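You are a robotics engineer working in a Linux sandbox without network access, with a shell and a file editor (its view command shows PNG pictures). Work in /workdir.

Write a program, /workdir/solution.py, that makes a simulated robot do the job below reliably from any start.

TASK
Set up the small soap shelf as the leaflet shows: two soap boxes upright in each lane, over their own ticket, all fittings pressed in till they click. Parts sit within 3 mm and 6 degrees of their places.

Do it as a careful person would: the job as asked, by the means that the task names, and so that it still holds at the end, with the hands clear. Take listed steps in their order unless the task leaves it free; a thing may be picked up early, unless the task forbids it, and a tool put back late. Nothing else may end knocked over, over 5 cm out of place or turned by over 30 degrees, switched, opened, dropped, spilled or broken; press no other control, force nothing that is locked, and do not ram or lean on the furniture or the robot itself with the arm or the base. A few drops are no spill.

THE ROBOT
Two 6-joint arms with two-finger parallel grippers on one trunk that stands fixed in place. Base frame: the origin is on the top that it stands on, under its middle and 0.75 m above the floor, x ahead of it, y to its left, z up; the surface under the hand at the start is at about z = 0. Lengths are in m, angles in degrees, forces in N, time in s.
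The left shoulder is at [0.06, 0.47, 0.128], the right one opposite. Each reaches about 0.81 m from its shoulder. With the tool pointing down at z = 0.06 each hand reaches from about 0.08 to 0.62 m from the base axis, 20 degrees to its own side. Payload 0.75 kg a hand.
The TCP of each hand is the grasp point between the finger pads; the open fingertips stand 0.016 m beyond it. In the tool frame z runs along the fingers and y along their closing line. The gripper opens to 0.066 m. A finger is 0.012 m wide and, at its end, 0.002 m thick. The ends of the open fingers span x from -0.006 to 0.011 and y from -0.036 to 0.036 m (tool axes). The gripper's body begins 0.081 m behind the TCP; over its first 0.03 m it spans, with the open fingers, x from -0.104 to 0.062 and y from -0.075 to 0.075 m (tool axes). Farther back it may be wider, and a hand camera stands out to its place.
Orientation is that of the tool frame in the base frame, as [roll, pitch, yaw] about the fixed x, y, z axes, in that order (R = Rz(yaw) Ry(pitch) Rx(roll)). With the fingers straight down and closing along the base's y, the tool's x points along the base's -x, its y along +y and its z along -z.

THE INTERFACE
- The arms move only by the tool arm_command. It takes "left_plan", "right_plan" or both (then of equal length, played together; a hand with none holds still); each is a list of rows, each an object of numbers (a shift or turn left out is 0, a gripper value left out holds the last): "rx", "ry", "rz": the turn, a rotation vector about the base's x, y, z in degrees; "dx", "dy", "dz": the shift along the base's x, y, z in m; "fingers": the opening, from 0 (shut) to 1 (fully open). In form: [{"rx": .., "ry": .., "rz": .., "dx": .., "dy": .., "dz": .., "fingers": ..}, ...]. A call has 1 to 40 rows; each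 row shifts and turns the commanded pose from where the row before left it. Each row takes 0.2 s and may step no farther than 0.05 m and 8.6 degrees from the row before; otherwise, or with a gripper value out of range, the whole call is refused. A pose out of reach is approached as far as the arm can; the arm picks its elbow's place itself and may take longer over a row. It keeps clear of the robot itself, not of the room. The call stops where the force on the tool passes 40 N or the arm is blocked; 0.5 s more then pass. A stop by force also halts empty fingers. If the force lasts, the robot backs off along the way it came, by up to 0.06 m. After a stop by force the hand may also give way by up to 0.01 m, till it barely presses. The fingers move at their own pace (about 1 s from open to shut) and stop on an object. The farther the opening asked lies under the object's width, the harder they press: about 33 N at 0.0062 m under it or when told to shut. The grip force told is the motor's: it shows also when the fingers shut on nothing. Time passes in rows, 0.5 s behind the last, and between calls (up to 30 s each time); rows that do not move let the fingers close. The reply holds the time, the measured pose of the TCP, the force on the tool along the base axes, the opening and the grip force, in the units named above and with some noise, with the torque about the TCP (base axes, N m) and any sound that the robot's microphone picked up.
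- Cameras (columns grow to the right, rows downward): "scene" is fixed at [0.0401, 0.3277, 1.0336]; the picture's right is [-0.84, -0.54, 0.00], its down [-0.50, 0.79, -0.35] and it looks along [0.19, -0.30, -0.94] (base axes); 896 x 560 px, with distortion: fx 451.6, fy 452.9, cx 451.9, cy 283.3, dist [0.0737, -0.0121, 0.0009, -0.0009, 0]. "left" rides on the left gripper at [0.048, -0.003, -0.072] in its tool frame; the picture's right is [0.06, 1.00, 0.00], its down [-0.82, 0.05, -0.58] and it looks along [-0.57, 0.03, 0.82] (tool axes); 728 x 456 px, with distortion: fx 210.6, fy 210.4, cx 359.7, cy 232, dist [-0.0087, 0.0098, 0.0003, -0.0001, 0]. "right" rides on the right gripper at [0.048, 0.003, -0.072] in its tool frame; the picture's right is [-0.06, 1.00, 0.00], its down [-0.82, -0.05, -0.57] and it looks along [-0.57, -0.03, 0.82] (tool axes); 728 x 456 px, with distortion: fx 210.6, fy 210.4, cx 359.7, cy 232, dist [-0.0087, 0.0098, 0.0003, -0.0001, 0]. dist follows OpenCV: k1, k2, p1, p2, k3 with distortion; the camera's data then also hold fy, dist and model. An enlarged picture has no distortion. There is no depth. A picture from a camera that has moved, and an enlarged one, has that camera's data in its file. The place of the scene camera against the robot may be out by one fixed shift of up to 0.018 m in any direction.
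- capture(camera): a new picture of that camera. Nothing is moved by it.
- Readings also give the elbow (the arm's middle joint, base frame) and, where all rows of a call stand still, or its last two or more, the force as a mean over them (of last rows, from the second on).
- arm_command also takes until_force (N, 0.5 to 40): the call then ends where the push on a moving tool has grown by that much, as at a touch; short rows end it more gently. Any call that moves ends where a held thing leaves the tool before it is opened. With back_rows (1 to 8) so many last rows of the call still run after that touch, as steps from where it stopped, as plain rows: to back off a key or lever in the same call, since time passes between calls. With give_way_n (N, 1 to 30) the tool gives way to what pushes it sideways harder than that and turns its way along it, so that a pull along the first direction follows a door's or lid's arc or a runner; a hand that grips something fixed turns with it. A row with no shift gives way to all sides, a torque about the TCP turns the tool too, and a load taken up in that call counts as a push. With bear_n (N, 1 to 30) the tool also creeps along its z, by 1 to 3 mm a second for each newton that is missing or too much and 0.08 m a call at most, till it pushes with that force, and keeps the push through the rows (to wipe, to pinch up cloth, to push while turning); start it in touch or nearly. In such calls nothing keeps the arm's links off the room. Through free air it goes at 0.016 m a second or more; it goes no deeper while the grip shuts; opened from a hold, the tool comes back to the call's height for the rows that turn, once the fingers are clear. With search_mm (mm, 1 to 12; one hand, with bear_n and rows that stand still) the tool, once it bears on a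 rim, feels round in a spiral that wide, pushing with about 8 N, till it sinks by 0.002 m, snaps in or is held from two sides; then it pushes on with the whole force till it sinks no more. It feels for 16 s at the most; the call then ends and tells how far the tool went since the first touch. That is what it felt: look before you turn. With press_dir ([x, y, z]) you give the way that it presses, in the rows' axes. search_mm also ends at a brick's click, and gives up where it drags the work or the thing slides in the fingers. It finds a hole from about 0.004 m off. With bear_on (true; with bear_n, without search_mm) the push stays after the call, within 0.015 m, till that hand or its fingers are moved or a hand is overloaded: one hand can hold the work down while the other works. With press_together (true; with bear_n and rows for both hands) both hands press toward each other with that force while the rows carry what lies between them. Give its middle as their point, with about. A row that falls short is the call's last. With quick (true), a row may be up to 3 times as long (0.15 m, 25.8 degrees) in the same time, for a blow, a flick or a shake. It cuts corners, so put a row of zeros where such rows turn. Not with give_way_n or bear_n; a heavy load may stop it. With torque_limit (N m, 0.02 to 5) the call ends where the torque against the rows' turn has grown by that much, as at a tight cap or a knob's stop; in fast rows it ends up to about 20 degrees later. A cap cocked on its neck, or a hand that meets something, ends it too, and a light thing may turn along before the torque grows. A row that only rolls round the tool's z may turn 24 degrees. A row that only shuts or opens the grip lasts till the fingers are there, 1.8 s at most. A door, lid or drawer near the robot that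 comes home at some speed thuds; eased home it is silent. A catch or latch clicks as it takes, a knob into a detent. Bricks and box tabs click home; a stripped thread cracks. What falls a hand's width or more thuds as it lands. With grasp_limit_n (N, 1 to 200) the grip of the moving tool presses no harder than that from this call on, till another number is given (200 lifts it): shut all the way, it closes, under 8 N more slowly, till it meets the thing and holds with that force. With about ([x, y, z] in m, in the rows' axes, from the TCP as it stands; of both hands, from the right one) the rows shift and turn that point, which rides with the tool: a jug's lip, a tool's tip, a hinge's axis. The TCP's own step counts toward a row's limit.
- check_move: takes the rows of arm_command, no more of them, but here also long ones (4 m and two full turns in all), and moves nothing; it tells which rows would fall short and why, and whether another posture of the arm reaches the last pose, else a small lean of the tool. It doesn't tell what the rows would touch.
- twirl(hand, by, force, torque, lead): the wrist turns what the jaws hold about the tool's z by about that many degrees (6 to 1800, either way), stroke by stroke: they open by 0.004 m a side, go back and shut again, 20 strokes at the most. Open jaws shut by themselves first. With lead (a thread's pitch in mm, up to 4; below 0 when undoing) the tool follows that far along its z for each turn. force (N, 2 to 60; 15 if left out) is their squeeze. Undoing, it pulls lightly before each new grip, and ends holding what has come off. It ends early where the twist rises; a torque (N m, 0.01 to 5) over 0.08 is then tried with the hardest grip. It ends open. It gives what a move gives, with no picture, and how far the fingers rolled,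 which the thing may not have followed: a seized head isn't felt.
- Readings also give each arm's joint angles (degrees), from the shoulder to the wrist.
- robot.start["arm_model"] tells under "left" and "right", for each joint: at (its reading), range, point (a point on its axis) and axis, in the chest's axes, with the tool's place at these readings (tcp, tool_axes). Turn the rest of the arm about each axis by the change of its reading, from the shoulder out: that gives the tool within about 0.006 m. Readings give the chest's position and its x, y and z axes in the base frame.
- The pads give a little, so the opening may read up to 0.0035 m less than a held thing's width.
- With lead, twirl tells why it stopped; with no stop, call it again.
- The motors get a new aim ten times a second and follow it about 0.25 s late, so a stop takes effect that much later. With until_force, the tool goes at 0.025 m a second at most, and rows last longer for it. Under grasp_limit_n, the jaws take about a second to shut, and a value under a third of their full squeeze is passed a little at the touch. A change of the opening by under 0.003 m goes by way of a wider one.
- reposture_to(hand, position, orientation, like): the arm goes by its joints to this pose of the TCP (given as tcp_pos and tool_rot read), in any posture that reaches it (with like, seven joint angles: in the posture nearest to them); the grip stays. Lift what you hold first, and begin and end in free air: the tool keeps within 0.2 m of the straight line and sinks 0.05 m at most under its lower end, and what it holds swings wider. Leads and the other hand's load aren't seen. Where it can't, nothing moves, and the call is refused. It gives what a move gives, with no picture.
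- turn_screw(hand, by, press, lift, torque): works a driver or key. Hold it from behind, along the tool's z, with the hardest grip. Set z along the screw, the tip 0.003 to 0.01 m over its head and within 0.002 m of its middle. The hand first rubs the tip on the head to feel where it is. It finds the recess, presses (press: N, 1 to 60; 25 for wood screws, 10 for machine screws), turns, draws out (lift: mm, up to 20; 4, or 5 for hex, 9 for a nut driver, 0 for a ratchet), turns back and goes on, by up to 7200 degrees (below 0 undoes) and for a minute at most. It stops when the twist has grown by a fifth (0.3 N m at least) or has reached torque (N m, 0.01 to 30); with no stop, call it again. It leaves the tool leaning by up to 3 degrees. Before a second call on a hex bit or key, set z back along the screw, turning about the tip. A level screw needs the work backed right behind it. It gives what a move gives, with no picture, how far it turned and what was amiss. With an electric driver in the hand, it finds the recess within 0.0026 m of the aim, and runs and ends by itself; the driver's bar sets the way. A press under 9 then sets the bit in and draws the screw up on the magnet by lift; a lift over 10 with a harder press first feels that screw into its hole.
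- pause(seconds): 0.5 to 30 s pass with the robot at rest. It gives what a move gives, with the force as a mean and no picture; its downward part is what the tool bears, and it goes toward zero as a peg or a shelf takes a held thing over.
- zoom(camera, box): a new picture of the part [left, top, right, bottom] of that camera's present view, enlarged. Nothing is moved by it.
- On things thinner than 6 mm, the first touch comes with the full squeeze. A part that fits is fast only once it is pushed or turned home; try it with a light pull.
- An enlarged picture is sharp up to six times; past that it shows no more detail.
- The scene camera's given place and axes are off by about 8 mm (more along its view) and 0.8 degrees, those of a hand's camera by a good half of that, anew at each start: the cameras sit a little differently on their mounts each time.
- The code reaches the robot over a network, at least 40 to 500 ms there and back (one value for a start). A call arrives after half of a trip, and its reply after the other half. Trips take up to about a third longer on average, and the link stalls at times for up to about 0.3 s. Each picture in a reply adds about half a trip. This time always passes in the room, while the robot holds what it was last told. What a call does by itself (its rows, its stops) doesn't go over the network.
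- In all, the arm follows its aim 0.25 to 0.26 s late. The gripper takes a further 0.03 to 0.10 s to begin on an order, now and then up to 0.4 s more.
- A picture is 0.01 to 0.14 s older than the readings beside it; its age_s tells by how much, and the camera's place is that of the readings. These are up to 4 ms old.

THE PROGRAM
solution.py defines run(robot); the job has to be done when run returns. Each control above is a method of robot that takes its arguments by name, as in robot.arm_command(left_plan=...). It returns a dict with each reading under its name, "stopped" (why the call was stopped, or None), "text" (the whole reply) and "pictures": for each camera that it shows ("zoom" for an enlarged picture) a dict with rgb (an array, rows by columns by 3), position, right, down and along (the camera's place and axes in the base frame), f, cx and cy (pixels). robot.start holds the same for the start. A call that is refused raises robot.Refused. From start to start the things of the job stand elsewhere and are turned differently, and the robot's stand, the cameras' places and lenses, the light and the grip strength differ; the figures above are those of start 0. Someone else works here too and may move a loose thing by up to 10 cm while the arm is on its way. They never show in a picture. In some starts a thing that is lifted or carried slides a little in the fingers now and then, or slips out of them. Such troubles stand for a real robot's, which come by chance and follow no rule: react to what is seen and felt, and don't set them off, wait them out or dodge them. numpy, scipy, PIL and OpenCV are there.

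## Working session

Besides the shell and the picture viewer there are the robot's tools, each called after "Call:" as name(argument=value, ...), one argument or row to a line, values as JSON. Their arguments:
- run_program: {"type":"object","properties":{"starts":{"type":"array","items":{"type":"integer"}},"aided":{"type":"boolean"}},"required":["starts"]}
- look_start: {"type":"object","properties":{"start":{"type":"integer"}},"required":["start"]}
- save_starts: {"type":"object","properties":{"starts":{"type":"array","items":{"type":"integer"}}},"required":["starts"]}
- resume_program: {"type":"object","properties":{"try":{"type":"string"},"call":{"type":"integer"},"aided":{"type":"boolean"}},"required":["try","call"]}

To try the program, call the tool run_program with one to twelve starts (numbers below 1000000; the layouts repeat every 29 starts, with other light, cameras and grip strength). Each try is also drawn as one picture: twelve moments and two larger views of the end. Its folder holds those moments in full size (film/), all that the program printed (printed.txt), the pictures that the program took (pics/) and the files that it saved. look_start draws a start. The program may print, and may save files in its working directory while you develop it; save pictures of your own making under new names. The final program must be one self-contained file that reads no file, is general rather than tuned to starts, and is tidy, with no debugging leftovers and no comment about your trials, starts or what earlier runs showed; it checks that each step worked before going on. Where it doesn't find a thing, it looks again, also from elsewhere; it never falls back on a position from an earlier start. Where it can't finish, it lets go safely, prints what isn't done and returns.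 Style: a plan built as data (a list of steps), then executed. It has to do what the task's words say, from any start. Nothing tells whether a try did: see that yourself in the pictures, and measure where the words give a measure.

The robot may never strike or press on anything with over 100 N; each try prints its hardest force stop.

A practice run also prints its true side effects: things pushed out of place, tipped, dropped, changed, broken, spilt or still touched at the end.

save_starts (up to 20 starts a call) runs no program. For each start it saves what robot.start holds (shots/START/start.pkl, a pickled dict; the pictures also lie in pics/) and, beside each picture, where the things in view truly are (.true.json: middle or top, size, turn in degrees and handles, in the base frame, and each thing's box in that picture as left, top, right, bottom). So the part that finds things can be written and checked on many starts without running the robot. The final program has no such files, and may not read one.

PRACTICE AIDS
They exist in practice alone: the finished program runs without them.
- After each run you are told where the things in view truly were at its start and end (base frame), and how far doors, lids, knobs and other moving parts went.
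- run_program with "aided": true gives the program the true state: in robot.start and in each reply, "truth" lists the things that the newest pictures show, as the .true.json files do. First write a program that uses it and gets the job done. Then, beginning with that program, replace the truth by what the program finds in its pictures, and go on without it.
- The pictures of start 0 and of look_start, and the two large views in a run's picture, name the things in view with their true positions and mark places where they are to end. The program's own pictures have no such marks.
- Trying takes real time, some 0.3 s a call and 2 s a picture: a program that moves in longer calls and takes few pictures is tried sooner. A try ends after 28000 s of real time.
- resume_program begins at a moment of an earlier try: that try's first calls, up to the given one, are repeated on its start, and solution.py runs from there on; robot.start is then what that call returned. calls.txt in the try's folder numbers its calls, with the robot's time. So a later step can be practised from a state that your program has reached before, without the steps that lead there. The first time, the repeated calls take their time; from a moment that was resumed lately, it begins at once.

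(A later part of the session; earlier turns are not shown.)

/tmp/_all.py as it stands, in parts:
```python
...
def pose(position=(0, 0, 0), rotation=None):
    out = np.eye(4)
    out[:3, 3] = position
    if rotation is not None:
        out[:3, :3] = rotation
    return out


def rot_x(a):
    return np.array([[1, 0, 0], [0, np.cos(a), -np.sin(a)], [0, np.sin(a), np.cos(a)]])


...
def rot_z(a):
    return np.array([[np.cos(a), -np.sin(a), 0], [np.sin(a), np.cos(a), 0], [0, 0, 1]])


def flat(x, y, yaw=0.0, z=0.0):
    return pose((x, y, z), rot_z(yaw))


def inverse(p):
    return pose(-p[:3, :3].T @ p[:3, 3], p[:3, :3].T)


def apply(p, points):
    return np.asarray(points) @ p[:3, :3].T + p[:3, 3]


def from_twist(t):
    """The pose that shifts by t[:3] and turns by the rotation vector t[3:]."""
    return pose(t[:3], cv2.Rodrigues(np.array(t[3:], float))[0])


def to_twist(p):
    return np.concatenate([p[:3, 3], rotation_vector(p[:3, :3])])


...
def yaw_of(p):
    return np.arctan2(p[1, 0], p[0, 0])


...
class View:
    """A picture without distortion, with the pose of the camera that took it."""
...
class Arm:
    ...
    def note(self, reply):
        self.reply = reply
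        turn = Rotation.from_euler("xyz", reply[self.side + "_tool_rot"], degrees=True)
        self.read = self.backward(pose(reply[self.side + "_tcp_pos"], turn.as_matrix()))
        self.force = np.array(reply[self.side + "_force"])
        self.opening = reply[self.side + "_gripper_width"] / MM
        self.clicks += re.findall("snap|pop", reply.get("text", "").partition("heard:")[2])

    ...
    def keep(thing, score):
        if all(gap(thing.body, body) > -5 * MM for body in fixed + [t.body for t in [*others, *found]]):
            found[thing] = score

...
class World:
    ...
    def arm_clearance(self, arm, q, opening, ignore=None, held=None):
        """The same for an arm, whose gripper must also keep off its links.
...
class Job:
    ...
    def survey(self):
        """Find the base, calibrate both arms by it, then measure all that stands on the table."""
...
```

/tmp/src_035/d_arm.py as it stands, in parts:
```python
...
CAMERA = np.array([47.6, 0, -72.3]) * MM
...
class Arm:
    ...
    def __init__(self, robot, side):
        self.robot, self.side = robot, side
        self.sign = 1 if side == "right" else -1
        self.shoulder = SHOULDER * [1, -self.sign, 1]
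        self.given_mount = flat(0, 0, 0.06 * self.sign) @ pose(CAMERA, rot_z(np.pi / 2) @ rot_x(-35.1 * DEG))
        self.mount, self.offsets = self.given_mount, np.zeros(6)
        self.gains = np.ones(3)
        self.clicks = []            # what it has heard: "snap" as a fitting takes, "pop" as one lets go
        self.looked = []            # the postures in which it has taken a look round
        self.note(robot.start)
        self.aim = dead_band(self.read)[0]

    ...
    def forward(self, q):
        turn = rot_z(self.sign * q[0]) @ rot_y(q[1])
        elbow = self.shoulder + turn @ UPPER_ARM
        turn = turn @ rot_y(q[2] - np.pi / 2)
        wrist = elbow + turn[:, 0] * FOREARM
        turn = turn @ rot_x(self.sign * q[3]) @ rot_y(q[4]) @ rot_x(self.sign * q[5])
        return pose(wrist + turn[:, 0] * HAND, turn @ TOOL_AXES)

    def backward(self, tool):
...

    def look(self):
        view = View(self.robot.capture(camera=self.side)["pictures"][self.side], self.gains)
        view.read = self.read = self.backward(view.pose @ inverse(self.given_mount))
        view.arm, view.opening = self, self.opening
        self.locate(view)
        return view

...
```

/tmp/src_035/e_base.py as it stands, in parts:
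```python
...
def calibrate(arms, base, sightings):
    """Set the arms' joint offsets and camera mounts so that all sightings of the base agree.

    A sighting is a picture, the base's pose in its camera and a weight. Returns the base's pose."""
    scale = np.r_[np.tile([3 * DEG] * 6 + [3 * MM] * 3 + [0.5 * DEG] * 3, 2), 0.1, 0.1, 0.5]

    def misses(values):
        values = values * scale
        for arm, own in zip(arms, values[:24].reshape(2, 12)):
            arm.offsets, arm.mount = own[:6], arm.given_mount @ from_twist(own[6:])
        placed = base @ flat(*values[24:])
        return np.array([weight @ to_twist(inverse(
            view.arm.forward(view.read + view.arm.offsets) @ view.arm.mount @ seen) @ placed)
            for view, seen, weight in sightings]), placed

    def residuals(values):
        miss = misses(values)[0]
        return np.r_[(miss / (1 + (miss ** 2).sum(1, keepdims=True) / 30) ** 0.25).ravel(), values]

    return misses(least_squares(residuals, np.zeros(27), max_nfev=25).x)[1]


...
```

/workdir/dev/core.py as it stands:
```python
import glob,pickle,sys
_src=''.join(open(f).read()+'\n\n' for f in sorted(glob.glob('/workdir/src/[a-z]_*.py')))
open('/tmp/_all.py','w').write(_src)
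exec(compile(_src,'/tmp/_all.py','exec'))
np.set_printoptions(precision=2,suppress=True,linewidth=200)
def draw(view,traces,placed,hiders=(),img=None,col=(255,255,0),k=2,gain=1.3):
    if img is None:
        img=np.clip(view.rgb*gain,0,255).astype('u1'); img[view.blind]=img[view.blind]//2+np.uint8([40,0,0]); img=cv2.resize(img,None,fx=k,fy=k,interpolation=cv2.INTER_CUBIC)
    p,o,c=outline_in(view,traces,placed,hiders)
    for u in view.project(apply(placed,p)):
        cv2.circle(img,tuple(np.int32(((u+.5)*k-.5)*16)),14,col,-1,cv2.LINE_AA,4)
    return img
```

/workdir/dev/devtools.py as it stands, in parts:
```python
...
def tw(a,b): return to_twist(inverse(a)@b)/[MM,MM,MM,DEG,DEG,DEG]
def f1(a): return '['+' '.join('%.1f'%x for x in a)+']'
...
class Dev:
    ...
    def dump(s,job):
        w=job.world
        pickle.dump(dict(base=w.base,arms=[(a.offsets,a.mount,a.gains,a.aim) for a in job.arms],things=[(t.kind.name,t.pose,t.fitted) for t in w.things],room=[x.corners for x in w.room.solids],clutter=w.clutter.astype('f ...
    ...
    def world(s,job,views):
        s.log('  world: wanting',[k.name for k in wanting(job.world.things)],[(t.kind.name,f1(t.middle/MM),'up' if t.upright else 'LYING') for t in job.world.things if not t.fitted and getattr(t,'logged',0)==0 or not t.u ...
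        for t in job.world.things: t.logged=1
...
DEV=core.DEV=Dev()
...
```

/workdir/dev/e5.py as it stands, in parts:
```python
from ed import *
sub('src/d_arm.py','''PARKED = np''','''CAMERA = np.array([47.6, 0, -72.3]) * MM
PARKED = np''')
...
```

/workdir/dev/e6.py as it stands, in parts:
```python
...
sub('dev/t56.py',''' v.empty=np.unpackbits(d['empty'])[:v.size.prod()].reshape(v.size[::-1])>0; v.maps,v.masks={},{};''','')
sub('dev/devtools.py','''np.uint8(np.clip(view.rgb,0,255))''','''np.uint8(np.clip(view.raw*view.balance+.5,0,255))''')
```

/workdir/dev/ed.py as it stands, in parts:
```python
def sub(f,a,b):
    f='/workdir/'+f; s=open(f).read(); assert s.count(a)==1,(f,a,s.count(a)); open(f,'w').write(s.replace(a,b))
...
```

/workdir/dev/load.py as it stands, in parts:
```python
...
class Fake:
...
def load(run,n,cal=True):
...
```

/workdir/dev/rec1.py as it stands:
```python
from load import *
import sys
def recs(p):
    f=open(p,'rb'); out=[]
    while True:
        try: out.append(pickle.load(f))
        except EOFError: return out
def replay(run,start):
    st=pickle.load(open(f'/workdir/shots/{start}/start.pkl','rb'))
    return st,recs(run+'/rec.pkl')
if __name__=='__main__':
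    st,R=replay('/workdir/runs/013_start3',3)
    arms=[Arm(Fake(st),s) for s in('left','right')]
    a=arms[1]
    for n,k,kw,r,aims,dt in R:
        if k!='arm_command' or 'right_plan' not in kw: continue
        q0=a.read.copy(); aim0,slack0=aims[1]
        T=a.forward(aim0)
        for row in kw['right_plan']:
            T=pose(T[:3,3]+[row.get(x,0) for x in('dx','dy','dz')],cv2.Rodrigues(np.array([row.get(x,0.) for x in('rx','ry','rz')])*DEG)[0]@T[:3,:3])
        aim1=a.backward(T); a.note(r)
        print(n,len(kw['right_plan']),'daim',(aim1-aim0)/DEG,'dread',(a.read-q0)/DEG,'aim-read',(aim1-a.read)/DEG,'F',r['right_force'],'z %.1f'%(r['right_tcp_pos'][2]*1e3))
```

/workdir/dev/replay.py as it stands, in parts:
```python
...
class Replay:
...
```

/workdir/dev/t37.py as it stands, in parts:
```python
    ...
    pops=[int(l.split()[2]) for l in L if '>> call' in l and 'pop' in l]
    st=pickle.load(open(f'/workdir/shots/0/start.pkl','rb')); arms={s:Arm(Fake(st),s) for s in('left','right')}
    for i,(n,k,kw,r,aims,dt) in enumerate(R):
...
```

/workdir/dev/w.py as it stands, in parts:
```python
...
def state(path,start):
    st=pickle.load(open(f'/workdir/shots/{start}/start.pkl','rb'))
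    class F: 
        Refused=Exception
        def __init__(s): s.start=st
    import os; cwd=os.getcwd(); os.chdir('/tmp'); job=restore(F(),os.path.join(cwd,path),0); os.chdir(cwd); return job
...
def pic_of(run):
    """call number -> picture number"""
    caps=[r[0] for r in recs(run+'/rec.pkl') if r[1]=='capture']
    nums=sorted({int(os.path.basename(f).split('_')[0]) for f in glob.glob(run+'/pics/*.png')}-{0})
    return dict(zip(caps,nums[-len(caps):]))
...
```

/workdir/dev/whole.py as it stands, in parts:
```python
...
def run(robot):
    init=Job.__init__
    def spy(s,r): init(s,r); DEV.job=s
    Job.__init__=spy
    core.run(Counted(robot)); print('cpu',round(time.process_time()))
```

```bash
cd /workdir/dev; cat > t68.py <<'E'
from w import *
def trace(run,n0,n1,side):
    job=state(f'{run}/state{n0}.pkl',int(run.split('start')[-1])%29); a=job.arms[side=='right']; W=job.world; tb=None
    for n,k,kw,r,aims,dt in recs(run+'/rec.pkl'):
        T=r.get('truth') or []; T=T['things'] if isinstance(T,dict) else T
        for t in T:
            if 'base' in t['name']: tb=flat(*t['centre'][:2],t['yaw']*DEG)
        if n0<n<=n1:
            if side+'_tcp_pos' in r: a.note(r)
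            tool=inverse(W.base)@a.tool
            near=[(t['name'][:14],f1(apply(inverse(tb),t['centre'])/MM),t['tilt'],round((t['yaw']-yaw_of(tb)/DEG+90)%180-90)) for t in T if np.linalg.norm((apply(inverse(tb),t['centre'])-apply(tool,TIPS))[:2])<.055 and 'base' not in t['name']]
            print(n,k[:3],'tips',f1(apply(tool,TIPS)/MM),'z',f1(tool[:3,2]*10),'x',f1(tool[:3,0]*10),'open %.0f'%a.opening,'clear %.1f'%(W.arm_clearance(a,a.joints,round(a.opening),min(W.loose,key=lambda t:np.linalg.norm(t.middle-W0)))/MM) if 0 else '',*near)
if __name__=='__main__': trace('../runs/'+sys.argv[1],int(sys.argv[2]),int(sys.argv[3]),sys.argv[4])
E
python3 t68.py 037_start42 315 340 left | tail -17
```

```text
324 arm tips [-22.1 -184.7 79.5] z [0.0 0.1 -10.0] x [-10.0 0.1 -0.0] open 29  ('lavender soap ', '[-24.2 -184.6 70.0]', 0, -1)
325 arm tips [-83.1 37.2 119.3] z [0.0 -2.1 -9.8] x [-10.0 -0.0 0.0] open 29  ('lavender soap ', '[-85.3 -17.5 47.0]', 0, 0) ('lavender soap ', '[-83.4 36.5 110.0]', 12, 0) ('lane divider', '[-125.8 15.2 37.0]', 0, -1) ('lane divider', '[-41.7 14.7 37.0]', 0, -1)
326 cap tips [-83.1 37.2 119.3] z [0.0 -2.1 -9.8] x [-10.0 -0.0 0.0] open 29  ('lavender soap ', '[-85.3 -17.5 47.0]', 0, 0) ('lavender soap ', '[-83.4 36.5 110.0]', 12, 0) ('lane divider', '[-125.8 15.2 37.0]', 0, -1) ('lane divider', '[-41.7 14.7 37.0]', 0, -1)
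327 arm tips [-81.1 36.0 118.3] z [0.0 -2.0 -9.8] x [-10.0 -0.0 0.0] open 29  ('lavender soap ', '[-85.3 -17.5 47.0]', 0, 0) ('lavender soap ', '[-81.4 35.4 109.0]', 12, 0) ('lane divider', '[-125.8 15.2 37.0]', 0, -1) ('lane divider', '[-41.7 14.7 37.0]', 0, -1)
328 arm tips [-80.8 36.0 115.3] z [0.0 -2.1 -9.8] x [-10.0 0.0 -0.0] open 29  ('lavender soap ', '[-85.3 -17.5 47.0]', 0, 0) ('lavender soap ', '[-80.4 35.4 106.0]', 12, 0) ('lane divider', '[-125.8 15.2 37.0]', 0, -1) ('lane divider', '[-41.7 14.7 37.0]', 0, -1)
329 cap tips [-80.8 36.0 115.3] z [0.0 -2.1 -9.8] x [-10.0 0.0 -0.0] open 29  ('lavender soap ', '[-85.3 -17.5 47.0]', 0, 0) ('lavender soap ', '[-80.4 35.4 106.0]', 12, 0) ('lane divider', '[-125.8 15.2 37.0]', 0, -1) ('lane divider', '[-41.7 14.7 37.0]', 0, -1)
330 arm tips [-82.0 33.2 99.0] z [0.0 -2.0 -9.8] x [-10.0 -0.0 -0.0] open 29  ('lavender soap ', '[-85.3 -17.5 47.0]', 0, 0) ('lavender soap ', '[-81.4 32.4 90.0]', 12, 0) ('lane divider', '[-125.8 15.2 37.0]', 0, -1) ('lane divider', '[-41.7 14.7 37.0]', 0, -1)
331 arm tips [-80.5 31.1 99.0] z [0.0 -2.0 -9.8] x [-10.0 0.0 -0.0] open 29  ('lavender soap ', '[-85.3 -17.5 47.0]', 0, 0) ('lavender soap ', '[-80.5 30.4 90.0]', 12, 0) ('lane divider', '[-125.8 15.2 37.0]', 0, -1) ('lane divider', '[-41.7 14.7 37.0]', 0, -1)
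332 arm tips [-80.9 30.3 96.4] z [0.2 -1.8 -9.8] x [-10.0 0.0 -0.2] open 29  ('lavender soap ', '[-85.3 -17.5 47.0]', 0, 0) ('lavender soap ', '[-80.5 29.4 87.0]', 11, 0) ('lane divider', '[-125.8 15.2 37.0]', 0, -1) ('lane divider', '[-41.7 14.7 37.0]', 0, -1)
333 arm tips [-80.9 29.9 96.3] z [0.3 -1.8 -9.8] x [-10.0 0.0 -0.3] open 29  ('lavender soap ', '[-85.3 -17.5 47.0]', 0, 0) ('lavender soap ', '[-80.5 29.4 87.0]', 11, 0) ('lane divider', '[-125.8 15.2 37.0]', 0, -1) ('lane divider', '[-41.7 14.7 37.0]', 0, -1)
334 arm tips [-81.0 34.0 107.4] z [-0.1 -2.1 -9.8] x [-10.0 0.1 0.0] open 29  ('lavender soap ', '[-85.3 -17.5 47.0]', 0, 0) ('lavender soap ', '[-80.4 33.4 98.0]', 13, -1) ('lane divider', '[-125.8 15.2 37.0]', 0, -1) ('lane divider', '[-41.7 14.7 37.0]', 0, -1)
335 arm tips [-87.8 34.3 110.6] z [0.0 -2.1 -9.8] x [10.0 -0.1 0.0] open 29  ('lavender soap ', '[-85.3 -17.5 47.0]', 0, 0) ('lavender soap ', '[-87.4 33.5 101.0]', 12, 0) ('lane divider', '[-125.8 15.2 37.0]', 0, -1) ('lane divider', '[-41.7 14.7 37.0]', 0, -1)
336 cap tips [-87.8 34.3 110.6] z [0.0 -2.1 -9.8] x [10.0 -0.1 0.0] open 29  ('lavender soap ', '[-85.3 -17.5 47.0]', 0, 0) ('lavender soap ', '[-87.4 33.5 101.0]', 12, 0) ('lane divider', '[-125.8 15.2 37.0]', 0, -1) ('lane divider', '[-41.7 14.7 37.0]', 0, -1)
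337 arm tips [-87.5 31.5 97.7] z [0.0 -2.0 -9.8] x [10.0 0.0 0.0] open 29  ('lavender soap ', '[-85.3 -17.5 47.0]', 0, 0) ('lavender soap ', '[-87.5 30.5 88.0]', 11, 0) ('lane divider', '[-125.8 15.2 37.0]', 0, -1) ('lane divider', '[-41.7 14.7 37.0]', 0, -1)
338 arm tips [-83.5 27.6 91.7] z [0.2 -1.9 -9.8] x [10.0 -0.1 0.2] open 29  ('lavender soap ', '[-85.3 -17.5 47.0]', 0, 0) ('lavender soap ', '[-85.5 27.5 83.0]', 13, -4) ('lane divider', '[-125.8 15.2 37.0]', 0, -1) ('lane divider', '[-41.7 14.7 37.0]', 0, -1)
339 arm tips [-83.6 27.1 91.4] z [0.2 -1.9 -9.8] x [10.0 -0.1 0.2] open 29  ('lavender soap ', '[-85.3 -17.5 47.0]', 0, 0) ('lavender soap ', '[-85.5 27.5 83.0]', 13, -4) ('lane divider', '[-125.8 15.2 37.0]', 0, -1) ('lane divider', '[-41.7 14.7 37.0]', 0, -1)
340 arm tips [-90.5 34.3 109.9] z [-0.1 -2.2 -9.7] x [10.0 0.1 -0.1] open 29  ('lavender soap ', '[-85.3 -17.5 47.0]', 0, 0) ('lavender soap ', '[-92.4 33.6 101.0]', 16, -3) ('lane divider', '[-125.8 15.2 37.0]', 0, -1) ('lane divider', '[-41.7 14.7 37.0]', 0, -1)
```

```bash
cd /workdir/dev; cat w.py load.py | head -80; ls ../shots | tr '\n' ' '; ls ../runs/037_start42/pics | head; cat ../runs/037_start42/pics/$(ls ../runs/037_start42/pics | grep json | head -1)
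```

```text
from rec1 import *
from devtools import *
def state(path,start):
    st=pickle.load(open(f'/workdir/shots/{start}/start.pkl','rb'))
    class F: 
        Refused=Exception
        def __init__(s): s.start=st
    import os; cwd=os.getcwd(); os.chdir('/tmp'); job=restore(F(),os.path.join(cwd,path),0); os.chdir(cwd); return job
def why(W,arm,q,op,ign=None):
    tool=arm.forward(q); o=[]
    for nm,shape in(('fingers',fingers(op)),*((f'body{i}',Shape([b],5*MM)) for i,b in enumerate(BODY))):
      for (n,b),m in zip(list(zip(('room','stand','base'),W.fixed))+[(t.kind.name,t.body) for t in W.things if t is not ign],[10,8,1]+[1 if t.fitted else 4 for t in W.things if t is not ign]):
        g=gap((shape,tool),b)
        if g<(m+2)*MM: o.append((nm,n,round(g/MM)))
    elbow,corner=arm.elbow(q); wrist = tool[:3, 3] - tool[:3, 2] * HAND
    l1=np.linspace(arm.shoulder, elbow, 10); l2=np.linspace(elbow, wrist + unit(elbow - wrist) * 0.105, 8)
    for n,g in(('upper',gripper(op).nearest(apply(inverse(tool),l1),.1)-.025),('fore',gripper(op).nearest(apply(inverse(tool),l2),.1)-.025),('elbow',W.room.nearest(np.r_[l1,l2,[corner]],.1)-.045),('clutter',gripper(op).nearest(apply(inverse(tool),W.clutter),.1)-.006),('table',apply(tool,gripper(op).corners)[:,2].min()-.002)):
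        if g<.002: o.append((n,round(g/MM)))
    return o
def explain(W,opts,k=8):
    for o in sorted(opts,key=lambda o:o.strain)[:k]: print('  ',o.arm.side,o.hold.grip.tips,round(o.strain,1),round(o.cost,1),slant(o.way[-1]@o.hold.tool),[why(W,o.arm,o.arm.backward(w@o.hold.tool),o.opening,o.thing) for w in (o.way[-1],o.way[0])])
def pic_of(run):
    """call number -> picture number"""
    caps=[r[0] for r in recs(run+'/rec.pkl') if r[1]=='capture']
    nums=sorted({int(os.path.basename(f).split('_')[0]) for f in glob.glob(run+'/pics/*.png')}-{0})
    return dict(zip(caps,nums[-len(caps):]))
def cmap(W,box=(.2,.8,-.75,-.2),s=1500):
    "top view of the clutter's heights: x up, y left"
    x0,x1,y0,y1=box; img=np.zeros((int((x1-x0)*s),int((y1-y0)*s),3),'u1'); P=lambda p:(int((y1-p[1])*s),int((x1-p[0])*s))
    for c in W.clutter[np.argsort(W.clutter[:,2])]:
        a=np.array(P(c)); cv2.rectangle(img,a-3,a+3,cv2.applyColorMap(np.uint8([[c[2]/.15*255]]),cv2.COLORMAP_JET)[0,0].tolist(),-1)
    for o in W.things: cv2.polylines(img,[cv2.convexHull(np.int32([P(p) for p in apply(o.pose,o.kind.shape.corners)]))],True,(255,255,255),1)
    for k in np.arange(0,.9,.1):
        cv2.putText(img,'%.1f'%k,(2,P((k,0))[1]),0,.4,(255,255,255)); cv2.putText(img,'%.1f'%-k,(P((0,-k))[0],12),0,.4,(255,255,255))
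    return img
from core import *
import json,os
from PIL import Image
class Fake:
    def __init__(s,start): s.start=start
def pic(path):
    d=json.load(open(path+'.json')); d['rgb']=np.array(Image.open(path+'.png').convert('RGB')); return d
def load(run,n,cal=True):
    st=pickle.load(open(f'/workdir/shots/{n}/start.pkl','rb'))
    arms=[Arm(Fake(st),s) for s in('left','right')]
    base=None
    if cal:
        base,c=pickle.load(open(run+'/cal.pkl','rb'))[:2]
        for a,cc in zip(arms,c): a.offsets,a.mount,a.gains=cc
    views=[]
    for f in sorted(glob.glob(run+'/pics/*.json')):
        b=os.path.basename(f)[:-5]
        if b.startswith('000') or 'scene' in b or 'true' in b: continue
        a=arms[0] if 'left' in b else arms[1]
        v=View(pic(f[:-5]),a.gains if a.gains is not None else (1,1,1)); v.read=a.backward(v.pose@inverse(a.given_mount)); v.arm=a; v.opening=66; v.name=b; a.locate(v); views.append(v)
    return arms,base,views
def truth(n):
    out={}
    for c in('scene','left','right'):
        d=json.load(open(f'/workdir/shots/{n}/pics/000_{c}.true.json'))
        for t in d['things']: out[(t['name'],tuple(t['centre']))]=t
    return list(out.values())
0 1 10 11 12 13 14 15 16 17 18 19 2 3 4 5 6 7 8 9 000_left.json
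000_left.png
000_right.json
000_right.png
000_scene.json
000_scene.png
005_left.json
005_left.png
008_left.json
008_left.png
{"position": [0.2362, 0.0742, 0.3429], "right": [-0.0567, 0.9983, 0.0119], "down": [0.8204, 0.0397, 0.5703], "along": [0.5689, 0.0421, -0.8213], "f": 210.6, "cx": 359.7, "cy": 232.0, "fy": 210.4, "dist": [-0.0087, 0.0098, 0.0003, -0.0001, 0], "model": "radial", "age_s": 0.022}
```

```bash
cd /workdir/dev; cat > t69.py <<'E'
from w import *
for run in sys.argv[1:]:
    run='../runs/'+run; job=state(sorted(glob.glob(run+'/state*.pkl'))[0],int(run.split('start')[-1])%29); P=pic_of(run); last={}; out={'left':[],'right':[]}
    for n,k,kw,r,aims,dt in recs(run+'/rec.pkl'):
        if k=='capture':
            side=kw['camera']; a=job.arms[side=='right']; d=json.load(open(f'{run}/pics/{P[n]:03d}_{side}.json'))
            V=pose(d['position'],Rotation.from_matrix(np.array([d[k] for k in('right','down','along')]).T).as_matrix())
            src=r if side+'_tcp_pos' in r else last
            T=pose(src[side+'_tcp_pos'],Rotation.from_euler('xyz',src[side+'_tool_rot'],degrees=True).as_matrix())
            out[side].append(tw(T@a.given_mount,V)); f=d['f'],d['fy'],d['cx'],d['cy']
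        else: last=r
    for s in out: print(run[8:],s,f1(np.median(out[s],0)),f1(np.std(out[s],0)),'cal',f1(tw(job.arms[s=='right'].given_mount,job.arms[s=='right'].mount)),f1(job.arms[s=='right'].offsets/DEG))
E
python3 t69.py 037_start{40,48,47,43,36,42,39,45} 035_start{18,19,11}
```

```text
037_start40 left [0.0 -0.2 0.1 0.0 -0.0 0.0] [0.3 0.2 0.2 0.1 0.1 0.0] cal [-3.3 1.4 0.3 -0.1 -0.3 -0.1] [-0.1 0.1 -0.2 -0.3 0.0 0.6]
037_start40 right [-0.1 0.0 0.0 0.0 -0.0 0.0] [0.3 0.4 0.2 0.1 0.0 0.0] cal [-0.4 -3.1 -3.5 -0.3 -0.3 -0.1] [0.6 0.3 -0.2 -1.5 -0.8 3.6]
037_start48 left [0.0 -0.1 0.1 -0.0 -0.1 0.1] [0.2 0.3 0.2 0.0 0.0 0.0] cal [3.1 3.5 -1.5 0.2 0.1 0.0] [0.8 0.3 0.1 -2.7 0.5 -1.5]
037_start48 right [0.0 -0.1 0.1 0.0 -0.0 0.0] [0.4 0.5 0.3 0.0 0.0 0.0] cal [3.2 1.8 -1.9 -0.3 -0.2 -0.1] [0.2 -0.1 -0.1 -0.1 0.2 4.1]
037_start47 left [0.1 -0.1 6.8 -0.0 -0.0 -0.0] [0.3 0.3 0.2 0.0 0.0 0.0] cal [3.1 -8.1 -16.7 0.6 0.0 -0.1] [-1.0 -0.0 0.4 -1.4 2.9 0.9]
037_start47 right [0.1 -0.1 -0.2 0.0 0.0 -0.0] [0.6 0.5 0.3 0.0 0.0 0.0] cal [-0.3 -3.3 10.4 -0.3 0.1 0.2] [1.6 0.5 -0.3 -0.5 -3.6 2.9]
037_start43 left [-0.0 -0.1 0.1 -0.0 -0.0 0.0] [0.2 0.2 0.2 0.1 0.0 0.0] cal [-3.0 1.6 3.0 -0.2 0.2 0.1] [0.4 0.2 -0.1 -0.8 -1.5 5.5]
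037_start43 right [0.1 -0.2 0.0 -0.0 -0.0 -0.0] [0.5 0.3 0.2 0.1 0.1 0.0] cal [3.6 -2.1 -5.0 0.2 -0.1 -0.3] [0.3 0.0 0.1 -1.2 -1.2 -2.3]
037_start36 left [-0.1 0.1 0.0 0.0 0.0 0.1] [0.2 0.3 0.2 0.1 0.1 0.0] cal [-0.5 1.2 -2.7 0.4 0.0 0.0] [-0.1 0.1 0.1 0.2 -0.0 -0.1]
037_start36 right [-0.2 0.2 0.1 -0.0 0.0 0.0] [0.5 0.4 0.3 0.1 0.0 0.0] cal [-0.1 -4.8 -7.0 -0.2 -0.4 -0.3] [0.2 -0.0 0.2 -0.9 0.1 -1.7]
037_start42 left [0.1 0.2 5.6 0.0 -0.0 0.0] [0.2 0.3 0.2 0.0 0.0 0.0] cal [3.0 -0.7 -14.5 -0.3 -0.3 -0.3] [-0.1 0.3 -0.4 -0.6 1.3 0.3]
037_start42 right [0.5 0.1 -0.1 0.0 -0.0 0.0] [0.6 0.4 0.4 0.0 0.0 0.0] cal [-1.2 2.9 -8.1 -0.4 0.2 0.1] [0.5 0.3 -0.1 -1.1 -0.4 -2.1]
037_start39 left [-0.1 0.1 -0.0 -0.0 0.0 -0.0] [0.3 0.4 0.2 0.1 0.1 0.1] cal [2.8 -2.9 9.7 0.3 0.1 -0.0] [0.9 0.5 -0.3 -0.7 -1.8 -0.4]
037_start39 right [0.1 0.2 0.1 -0.0 0.1 -0.1] [0.5 0.6 0.4 0.1 0.1 0.0] cal [-2.3 1.9 -1.1 0.0 -0.3 -0.2] [0.3 0.5 -0.2 -2.8 1.1 -1.8]
037_start45 left [0.1 0.0 -0.3 0.0 -0.0 0.0] [0.3 0.3 0.2 0.0 0.0 0.0] cal [0.4 3.5 8.9 0.3 0.4 0.2] [0.6 0.2 0.3 -1.0 -1.2 1.4]
037_start45 right [0.4 -0.0 -0.2 -0.0 -0.0 0.0] [0.6 0.4 0.3 0.0 0.0 0.0] cal [0.2 -5.1 4.6 -0.0 -0.2 0.0] [-0.6 0.4 -0.2 0.9 0.9 3.8]Traceback (most recent call last):
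  File "/workdir/dev/t69.py", line 3, in <module>
    run='../runs/'+run; job=state(sorted(glob.glob(run+'/state*.pkl'))[0],int(run.split('start')[-1])%29); P=pic_of(run); last={}; out={'left':[],'right':[]}
                                  ~~~~~~~~~~~~~~~~~~~~~~~~~~~~~~~~~~~~^^^
IndexError: list index out of range
```

Call:
save_starts(
  starts=[42,47,39,45],
)

```text
shots/42: start.pkl, pics/000_scene.true.json, pics/000_right.true.json, pics/000_left.true.json
shots/47: start.pkl, pics/000_scene.true.json, pics/000_right.true.json, pics/000_left.true.json
shots/39: start.pkl, pics/000_scene.true.json, pics/000_right.true.json, pics/000_left.true.json
shots/45: start.pkl, pics/000_scene.true.json, pics/000_right.true.json, pics/000_left.true.json
```

```bash
cd /workdir/dev; cat > t70.py <<'E'
from w import *
for n in sorted(map(int,os.listdir('../shots'))):
    st=pickle.load(open(f'/workdir/shots/{n}/start.pkl','rb')); o=[]
    for side in('left','right'):
        a=Arm(Fake(st),side); V=View(st['pictures'][side])
        T=pose(st[side+'_tcp_pos'],Rotation.from_euler('xyz',st[side+'_tool_rot'],degrees=True).as_matrix())
        e=tw(T@a.given_mount,V.pose); o+=[' '.join('%5.2f'%x for x in e),st['pictures'][side]['f'],st['pictures'][side]['cx']]
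    print(n,*o,sep=' | ')
print(st['left_tcp_pos'],st['left_tool_rot'],{k:v for k,v in st['pictures']['left'].items() if k!='rgb'})
E
python3 t70.py
```

```text
0 |  0.32  0.42 -0.20 -0.04  0.02  0.01 | 210.6 | 359.7 |  0.15 -0.50 -0.73  0.01  0.04  0.02 | 210.6 | 359.7
1 | -0.04 -0.11  0.17 -0.13 -0.02  0.11 | 210.6 | 359.7 |  0.03  0.53  0.48 -0.14 -0.07  0.05 | 210.6 | 359.7
2 | -0.50  0.10 -0.17  0.05  0.11  0.07 | 210.6 | 359.7 | -0.18  0.90  0.49  0.03  0.06 -0.00 | 210.6 | 359.7
3 |  0.26 -0.34 -0.26  0.08  0.03  0.07 | 210.6 | 359.7 | -0.34 -0.68  0.48  0.10 -0.02 -0.08 | 210.6 | 359.7
4 |  0.03 -0.03  0.16  0.07 -0.13 -0.02 | 210.6 | 359.7 | -0.26 -0.67 -0.23  0.05 -0.14 -0.08 | 210.6 | 359.7
5 |  0.01 -0.08 -0.08 -0.08 -0.05 -0.05 | 210.6 | 359.7 | -0.07  0.44  0.41 -0.11 -0.03 -0.05 | 210.6 | 359.7
6 | -0.56  0.27  0.06 -0.07  0.07  0.01 | 210.6 | 359.7 | -0.17  0.41  0.55 -0.06  0.06 -0.01 | 210.6 | 359.7
7 | -0.07  0.22 -0.01 -0.04 -0.11  0.04 | 210.6 | 359.7 |  0.34  0.15  0.47  0.04 -0.04 -0.04 | 210.6 | 359.7
8 | -0.24 -0.11 -0.23 -0.03  0.11 -0.11 | 210.6 | 359.7 | -0.15  0.62  0.19  0.05  0.10 -0.06 | 210.6 | 359.7
9 | -0.01 -0.47  0.17  0.04 -0.00 -0.13 | 210.6 | 359.7 | -0.47 -0.45 -0.22  0.01 -0.01 -0.16 | 210.6 | 359.7
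10 |  0.32  0.43 -0.10  0.02 -0.05  0.00 | 210.6 | 359.7 | -0.04 -0.44 -0.32 -0.05  0.03 -0.03 | 210.6 | 359.7
11 | -0.17  0.06 -0.08  0.13  0.03 -0.01 | 210.6 | 359.7 | -0.15  0.23  0.01  0.06  0.04 -0.03 | 210.6 | 359.7
12 |  0.19 -0.13  0.04  0.07  0.05  0.06 | 210.6 | 359.7 | -0.78  0.19  0.49  0.03  0.05  0.00 | 210.6 | 359.7
13 |  0.06 -0.53  0.11 -0.02  0.04 -0.06 | 210.6 | 359.7 |  0.50  0.07  0.05 -0.07  0.03 -0.05 | 210.6 | 359.7
14 | -0.46  0.01 -0.22 -0.00 -0.07 -0.02 | 210.6 | 359.7 | -0.21  0.87  0.33 -0.07 -0.06 -0.03 | 210.6 | 359.7
15 | -0.06  0.24  0.03  0.02 -0.04 -0.06 | 210.6 | 359.7 | -0.12  0.56  0.28  0.01  0.05 -0.09 | 210.6 | 359.7
16 |  0.19  0.20  0.24  0.03 -0.03 -0.05 | 210.6 | 359.7 |  0.56 -0.59 -0.78 -0.02 -0.08 -0.07 | 210.6 | 359.7
17 | -0.02 -1.91  0.14  0.01 -0.05  0.03 | 210.6 | 359.7 |  0.33  0.49  0.34 -0.06 -0.08  0.05 | 210.6 | 359.7
18 |  0.43 -0.24 -0.28 -0.09 -0.01 -0.00 | 210.6 | 359.7 | -0.62 -0.13  0.28 -0.06  0.04 -0.01 | 210.6 | 359.7
19 |  0.01  0.26  0.18 -0.05 -0.01  0.08 | 210.6 | 359.7 |  0.61 -0.05 -0.16 -0.04 -0.05  0.03 | 210.6 | 359.7
39 | -0.40  0.42  0.38 -0.09  0.10 -0.03 | 210.6 | 359.7 |  0.47  0.25  0.30 -0.05  0.05 -0.08 | 210.6 | 359.7
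42 |  0.07  0.42  5.79  0.06  0.01  0.11 | 210.6 | 359.7 |  0.26 -0.75 -0.52 -0.02  0.07  0.03 | 210.6 | 359.7
45 |  0.22 -0.07 -0.43  0.04  0.02  0.05 | 210.6 | 359.7 | -0.12 -0.46 -0.57 -0.01  0.02  0.06 | 210.6 | 359.7
47 |  0.41 -0.26  6.79  0.02 -0.07 -0.03 | 210.6 | 359.7 | -0.53 -0.47 -0.32 -0.00  0.06 -0.06 | 210.6 | 359.7
[0.3233, 0.1464, 0.2608] [179.5, -0.3, 180.0] {'position': array([0.28, 0.14, 0.33]), 'right': array([-0.06,  1.  ,  0.01]), 'down': array([0.82, 0.04, 0.57]), 'along': array([ 0.57,  0.04, -0.82]), 'f': 210.6, 'cx': 359.7, 'cy': 232.0, 'fy': 210.4, 'dist': array([-0.01,  0.01,  0.  , -0.  ,  0.  ]), 'model': 'radial', 'age_s': 0.095}
```

```bash
cd /workdir/dev; cat replay.py rec1.py core.py; cat ed.py; nproc
```

```text
from w import *
import json,resource,sys
class Replay:
    Refused=Exception
    def __init__(s,run):
        n=int(run.split('start')[1]); s.start=pickle.load(open(f'/workdir/shots/{n%29}/start.pkl','rb')); s.run=os.path.abspath(run); s.recs=iter(recs(run+'/rec.pkl')); s.P=pic_of(run)
    def __getattr__(s,k):
        def call(**kw):
            n,name,_,r,*rest=next(s.recs); assert name==k,(n,name,k); r=dict(r,text='')
            if k=='capture':
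                f=f"{s.run}/pics/{s.P[n]:03d}_{kw['camera']}"; d=json.load(open(f+'.json')); d['rgb']=cv2.imread(f+'.png')[:,:,::-1].copy(); r['pictures']={kw['camera']:d}
            return r
        return call
def rss(): return resource.getrusage(resource.RUSAGE_SELF).ru_maxrss//1024
if __name__=='__main__':
    R=Replay(sys.argv[1]); os.chdir('/tmp'); print('base',rss()); job=Job(R); DEV.job=job; t=time.process_time(); job.survey(); print('survey',rss(),round(time.process_time()-t),len(job.world.things),len(job.world.clutter))
    print(np.round(sum(t.middle for t in job.world.things)*1000,2))
    for s in PLAN[::3]: next_move(job.world,job.arms,s)
    print('plan',rss())
from load import *
import sys
def recs(p):
    f=open(p,'rb'); out=[]
    while True:
        try: out.append(pickle.load(f))
        except EOFError: return out
def replay(run,start):
    st=pickle.load(open(f'/workdir/shots/{start}/start.pkl','rb'))
    return st,recs(run+'/rec.pkl')
if __name__=='__main__':
    st,R=replay('/workdir/runs/013_start3',3)
    arms=[Arm(Fake(st),s) for s in('left','right')]
    a=arms[1]
    for n,k,kw,r,aims,dt in R:
        if k!='arm_command' or 'right_plan' not in kw: continue
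        q0=a.read.copy(); aim0,slack0=aims[1]
        T=a.forward(aim0)
        for row in kw['right_plan']:
            T=pose(T[:3,3]+[row.get(x,0) for x in('dx','dy','dz')],cv2.Rodrigues(np.array([row.get(x,0.) for x in('rx','ry','rz')])*DEG)[0]@T[:3,:3])
        aim1=a.backward(T); a.note(r)
        print(n,len(kw['right_plan']),'daim',(aim1-aim0)/DEG,'dread',(a.read-q0)/DEG,'aim-read',(aim1-a.read)/DEG,'F',r['right_force'],'z %.1f'%(r['right_tcp_pos'][2]*1e3))
import glob,pickle,sys
_src=''.join(open(f).read()+'\n\n' for f in sorted(glob.glob('/workdir/src/[a-z]_*.py')))
open('/tmp/_all.py','w').write(_src)
exec(compile(_src,'/tmp/_all.py','exec'))
np.set_printoptions(precision=2,suppress=True,linewidth=200)
def draw(view,traces,placed,hiders=(),img=None,col=(255,255,0),k=2,gain=1.3):
    if img is None:
        img=np.clip(view.rgb*gain,0,255).astype('u1'); img[view.blind]=img[view.blind]//2+np.uint8([40,0,0]); img=cv2.resize(img,None,fx=k,fy=k,interpolation=cv2.INTER_CUBIC)
    p,o,c=outline_in(view,traces,placed,hiders)
    for u in view.project(apply(placed,p)):
        cv2.circle(img,tuple(np.int32(((u+.5)*k-.5)*16)),14,col,-1,cv2.LINE_AA,4)
    return img
def sub(f,a,b):
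    f='/workdir/'+f; s=open(f).read(); assert s.count(a)==1,(f,a,s.count(a)); open(f,'w').write(s.replace(a,b))
def cut(f,a,b,new):
    f='/workdir/'+f; s=open(f).read(); assert s.count(a)==1,(a,s.count(a)); i=s.index(a); j=s.index(b,i+1) if b else len(s); open(f,'w').write(s[:i]+new+s[j:])
2
```

```bash
cd /workdir/dev; cp -r ../src /tmp/src_037; python3 - <<'E'
from ed import *
sub('src/d_arm.py','''        self.given_mount = flat(0, 0, 0.06 * self.sign) @ pose(CAMERA, rot_z(np.pi / 2) @ rot_x(-35.1 * DEG))
        self.mount, self.offsets = self.given_mount, np.zeros(6)
''','''        self.usual_mount = flat(0, 0, 0.06 * self.sign) @ pose(CAMERA, rot_z(np.pi / 2) @ rot_x(-35.1 * DEG))
        self.given_mounts = []      # how far from that each picture has the camera, by the noisy readings
        self.mount_error, self.offsets = None, np.zeros(6)
''')
sub('src/d_arm.py','''    def look(self):
        view = View(self.robot.capture(camera=self.side)["pictures"][self.side], self.gains)
        view.read = self.read = self.backward(view.pose @ inverse(self.given_mount))
''','''    def look(self):
        view = View(self.robot.capture(camera=self.side)["pictures"][self.side], self.gains)
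        self.given_mounts.append(to_twist(inverse(self.forward(self.read) @ self.usual_mount) @ view.pose))
        self.given_mount = self.usual_mount @ from_twist(np.median(self.given_mounts, 0))
        view.read = self.read = self.backward(view.pose @ inverse(self.given_mount))
''')
E
grep -n "mount" ../src/*.py *.py | grep -v "^t[0-9]"
```

```text
../src/d_arm.py:61:        self.usual_mount = flat(0, 0, 0.06 * self.sign) @ pose(CAMERA, rot_z(np.pi / 2) @ rot_x(-35.1 * DEG))
../src/d_arm.py:62:        self.given_mounts = []      # how far from that each picture has the camera, by the noisy readings
../src/d_arm.py:63:        self.mount_error, self.offsets = None, np.zeros(6)
../src/d_arm.py:144:        self.given_mounts.append(to_twist(inverse(self.forward(self.read) @ self.usual_mount) @ view.pose))
../src/d_arm.py:145:        self.given_mount = self.usual_mount @ from_twist(np.median(self.given_mounts, 0))
../src/d_arm.py:146:        view.read = self.read = self.backward(view.pose @ inverse(self.given_mount))
../src/d_arm.py:154:        view.pose = view.tool @ self.mount
../src/d_arm.py:155:        grow = 5.0 if self.mount is self.given_mount else 1.5
../src/e_base.py:47:    """Set the arms' joint offsets and camera mounts so that all sightings of the base agree.
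../src/e_base.py:55:            arm.offsets, arm.mount = own[:6], arm.given_mount @ from_twist(own[6:])
../src/e_base.py:58:            view.arm.forward(view.read + view.arm.offsets) @ view.arm.mount @ seen) @ placed)
../src/h_plan.py:368:        tool = pose(target - axes @ apply(arm.mount, unit(np.array([side, -0.55, 1])) * far), axes)
armfit.py:32:        print(s,h,mode,'rms',o.std(0),'off',p[:6],'flex',p[6:12],'bl',p[12:18],'mount',p[18:24])
devtools.py:33:        pickle.dump(dict(base=w.base,arms=[(a.offsets,a.mount,a.gains,a.aim) for a in job.arms],things=[(t.kind.name,t.pose,t.fitted) for t in w.things],room=[x.corners for x in w.room.solids],clutter=w.clutter.astype('f4'),done=[PLAN.index(d) for d in job.done]),open(f'state{s.calls()}.pkl','wb'))
devtools.py:69:        a.offsets,a.mount,a.gains=c[:3]
e5.py:4:sub('src/d_arm.py','''        self.given_mount = pose(rotation=rot_z(0.06 * self.sign)) @ pose(
e5.py:6:''','''        self.given_mount = flat(0, 0, 0.06 * self.sign) @ pose(CAMERA, rot_z(np.pi / 2) @ rot_x(-35.1 * DEG))
exp.py:10:    for a,cc in zip(arms,c): a.offsets,a.mount,a.gains=cc
exp.py:22:    at=apply(inverse(arm.tool@arm.mount),pts); px=at[:,:2]/np.maximum(at[:,2:],.02)*f+c
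load.py:14:        for a,cc in zip(arms,c): a.offsets,a.mount,a.gains=cc
load.py:20:        v=View(pic(f[:-5]),a.gains if a.gains is not None else (1,1,1)); v.read=a.backward(v.pose@inverse(a.given_mount)); v.arm=a; v.opening=66; v.name=b; a.locate(v); views.append(v)
survey0.py:9:        sight=arm.mount[:3,3]+arm.mount[:3,:3]@unit(np.array([side,-.55,1]))*far
survey0.py:49:    for a in arms: print(a.side,a.offsets/DEG,to_twist(inverse(a.given_mount)@a.mount)/[MM,MM,MM,DEG,DEG,DEG])
```

```bash
cd /workdir/dev; cp /tmp/src_037/d_arm.py ../src/d_arm.py; sed -i 's/given_mount/usual_mount/g' ../src/*.py load.py t69.py t70.py; python3 - <<'E'
from ed import *
sub('src/d_arm.py','''        self.gains = np.ones(3)
''','''        self.mounts_told = []       # how far from the usual one each picture has it, by the noisy readings
        self.gains = np.ones(3)
''')
sub('src/d_arm.py','''        view.read = self.read = self.backward(view.pose @ inverse(self.usual_mount))
''','''        self.mounts_told.append(to_twist(inverse(self.forward(self.read) @ self.usual_mount) @ view.pose))
        told = self.usual_mount @ from_twist(np.median(self.mounts_told, 0))
        view.read = self.read = self.backward(view.pose @ inverse(told))
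''')
sub('dev/devtools.py','a.gains,a.aim) for','a.gains,a.aim,a.mounts_told) for')
sub('dev/devtools.py','''a.offsets,a.mount,a.gains=c[:3]
''','''a.offsets,a.mount,a.gains=c[:3]; a.mounts_told=c[4] if len(c)>4 else [np.zeros(6)]*999
''')
E
cat > t71.py <<'E'
# sightings of the base, cached, for trying calibrations
from replay import *
for run in sys.argv[1:]:
    os.chdir('/workdir/dev'); R=Replay('../runs/'+run); os.chdir('/tmp'); job=Job(R); DEV.job=job; keep={}
    cal=core.calibrate
    def spy(arms,base,sightings): keep['s']=sightings; keep['b']=base; return cal(arms,base,sightings)
    core.calibrate=spy
    def stop(v): raise StopIteration
    job.world.measure_room=stop
    try: job.survey()
    except (StopIteration,AssertionError,RuntimeError) as e: print(type(e),e)
    core.calibrate=cal
    pickle.dump((keep['b'],[(v.arm.side,v.read,seen,w) for v,seen,w in keep['s']],[np.median(a.mounts_told,0) for a in job.arms]),open(f'/tmp/sight_{run}.pkl','wb'))
    print(run,len(keep['s']),*[f1(tw(a.usual_mount,a.mount))+f1(a.offsets/DEG) for a in job.arms],flush=True)
E
(python3 t71.py 037_start{40,48,47,43} & python3 t71.py 037_start{36,42,39,45}; wait)
```

```text
<class 'StopIteration'> 
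037_start40 17 [-3.4 1.4 0.3 -0.0 -0.3 -0.1][-0.0 0.1 -0.1 -0.3 0.0 0.6] [-0.5 -3.1 -3.5 -0.3 -0.3 -0.1][0.7 0.3 -0.2 -1.5 -0.8 3.6]
<class 'StopIteration'> 
037_start36 20 [-0.6 1.4 -2.7 0.4 0.0 0.1][-0.1 0.1 0.1 0.2 0.0 -0.2] [-0.4 -4.7 -6.8 -0.2 -0.4 -0.3][0.3 -0.0 0.2 -0.9 0.1 -1.7]
<class 'StopIteration'> 
037_start48 16 [3.1 3.5 -1.4 0.2 0.1 0.0][0.8 0.3 0.1 -2.7 0.5 -1.5] [3.3 1.8 -1.7 -0.2 -0.2 -0.1][0.3 -0.0 -0.1 -0.2 0.2 4.2]
<class 'StopIteration'> 
037_start42 16 [3.1 -0.3 -9.5 -0.2 -0.3 -0.3][-0.1 0.3 -0.4 -0.6 1.3 0.3] [-1.1 3.1 -8.2 -0.4 0.2 0.1][0.6 0.3 -0.1 -1.1 -0.5 -2.1]
<class 'StopIteration'> 
037_start47 17 [3.1 -7.9 -10.5 0.6 0.0 -0.1][-1.0 0.1 0.3 -1.4 2.9 0.9] [-0.4 -3.4 10.3 -0.3 0.1 0.2][1.6 0.5 -0.3 -0.5 -3.6 2.9]
<class 'StopIteration'> 
037_start39 17 [2.8 -2.7 9.7 0.2 0.1 0.0][1.0 0.5 -0.3 -0.7 -1.8 -0.4] [-2.2 2.1 -1.3 -0.0 -0.3 -0.2][0.3 0.6 -0.2 -2.9 1.1 -1.8]
<class 'StopIteration'> 
037_start43 16 [-2.9 1.6 3.3 -0.2 0.2 0.1][0.4 0.2 -0.1 -0.8 -1.5 5.5] [3.7 -2.2 -5.1 0.2 -0.2 -0.3][0.3 0.0 0.1 -1.2 -1.2 -2.4]
<class 'StopIteration'> 
037_start45 17 [0.5 3.7 8.8 0.3 0.4 0.2][0.6 0.2 0.4 -1.0 -1.2 1.3] [0.2 -5.2 4.6 -0.1 -0.2 0.0][-0.6 0.3 -0.2 0.9 0.8 3.8]
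```

```bash
cd /workdir/dev; cat > t72.py <<'E'
from w import *
import types,inspect
src=open('/workdir/src/e_base.py').read()
st=pickle.load(open('/workdir/shots/0/start.pkl','rb'))
for f in sorted(glob.glob('/tmp/sight_*.pkl')):
    b,S,told=pickle.load(open(f,'rb')); res=[]
    for prior in ('[3 * MM] * 3','[3 * MM, 4 * MM, 7 * MM]'):
        g=dict(core.__dict__); exec(src.replace('[3 * MM] * 3',prior),g)
        arms={s:Arm(Fake(st),s) for s in('left','right')}
        base=g['calibrate'](list(arms.values()),b,[(types.SimpleNamespace(arm=arms[s],read=r),seen,w) for s,r,seen,w in S])
        res.append([(tw(a.usual_mount,a.mount),a.offsets/DEG) for a in arms.values()])
    print(f[11:-4],*[f1(res[1][k][0][:3])+' d'+f1(res[1][k][0][:3]-res[0][k][0][:3])+f1(res[1][k][1]-res[0][k][1]) for k in(0,1)])
E
python3 t72.py
```

```text
037_start36 [-0.6 1.5 -2.8] d[0.0 0.1 -0.2][0.0 0.0 0.0 0.0 -0.0 -0.0] [-0.4 -4.7 -7.2] d[0.0 -0.0 -0.3][-0.0 0.0 0.0 0.0 -0.0 -0.0]
037_start39 [2.8 -3.0 10.4] d[-0.0 -0.3 0.7][0.0 -0.1 0.0 -0.0 0.0 -0.0] [-2.2 2.3 -1.5] d[-0.0 0.1 -0.1][-0.0 0.0 -0.0 0.0 -0.0 0.0]
037_start40 [-3.4 1.4 0.3] d[-0.0 0.0 0.0][0.0 0.0 0.0 0.0 0.0 -0.0] [-0.5 -3.1 -3.9] d[0.0 -0.1 -0.4][0.0 0.0 0.0 -0.0 -0.0 0.0]
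037_start42 [3.1 -0.1 -10.3] d[-0.0 0.2 -0.7][0.0 0.1 -0.0 0.0 0.0 0.0] [-1.1 3.4 -8.9] d[0.0 0.3 -0.7][0.0 0.1 -0.0 0.0 0.0 -0.0]
037_start43 [-2.9 1.5 3.6] d[0.0 -0.0 0.3][0.0 -0.0 0.0 -0.0 -0.0 0.0] [3.7 -2.2 -5.4] d[-0.0 0.1 -0.4][0.0 0.0 -0.0 0.0 -0.0 0.0]
037_start45 [0.5 3.7 9.2] d[0.0 0.0 0.5][0.0 -0.0 -0.0 -0.0 0.0 0.0] [0.2 -5.5 4.9] d[-0.0 -0.2 0.3][-0.0 -0.0 0.0 -0.0 -0.0 -0.0]
037_start47 [3.2 -7.9 -11.1] d[0.0 0.0 -0.7][-0.0 0.1 0.0 0.0 -0.0 -0.0] [-0.4 -3.7 11.1] d[0.0 -0.3 0.8][-0.0 -0.1 0.0 -0.0 0.0 -0.0]
037_start48 [3.1 3.6 -1.6] d[-0.0 0.2 -0.2][-0.0 0.0 -0.0 0.0 0.0 0.0] [3.4 1.9 -1.9] d[0.0 0.1 -0.2][0.0 0.0 -0.0 0.0 0.0 0.0]
```

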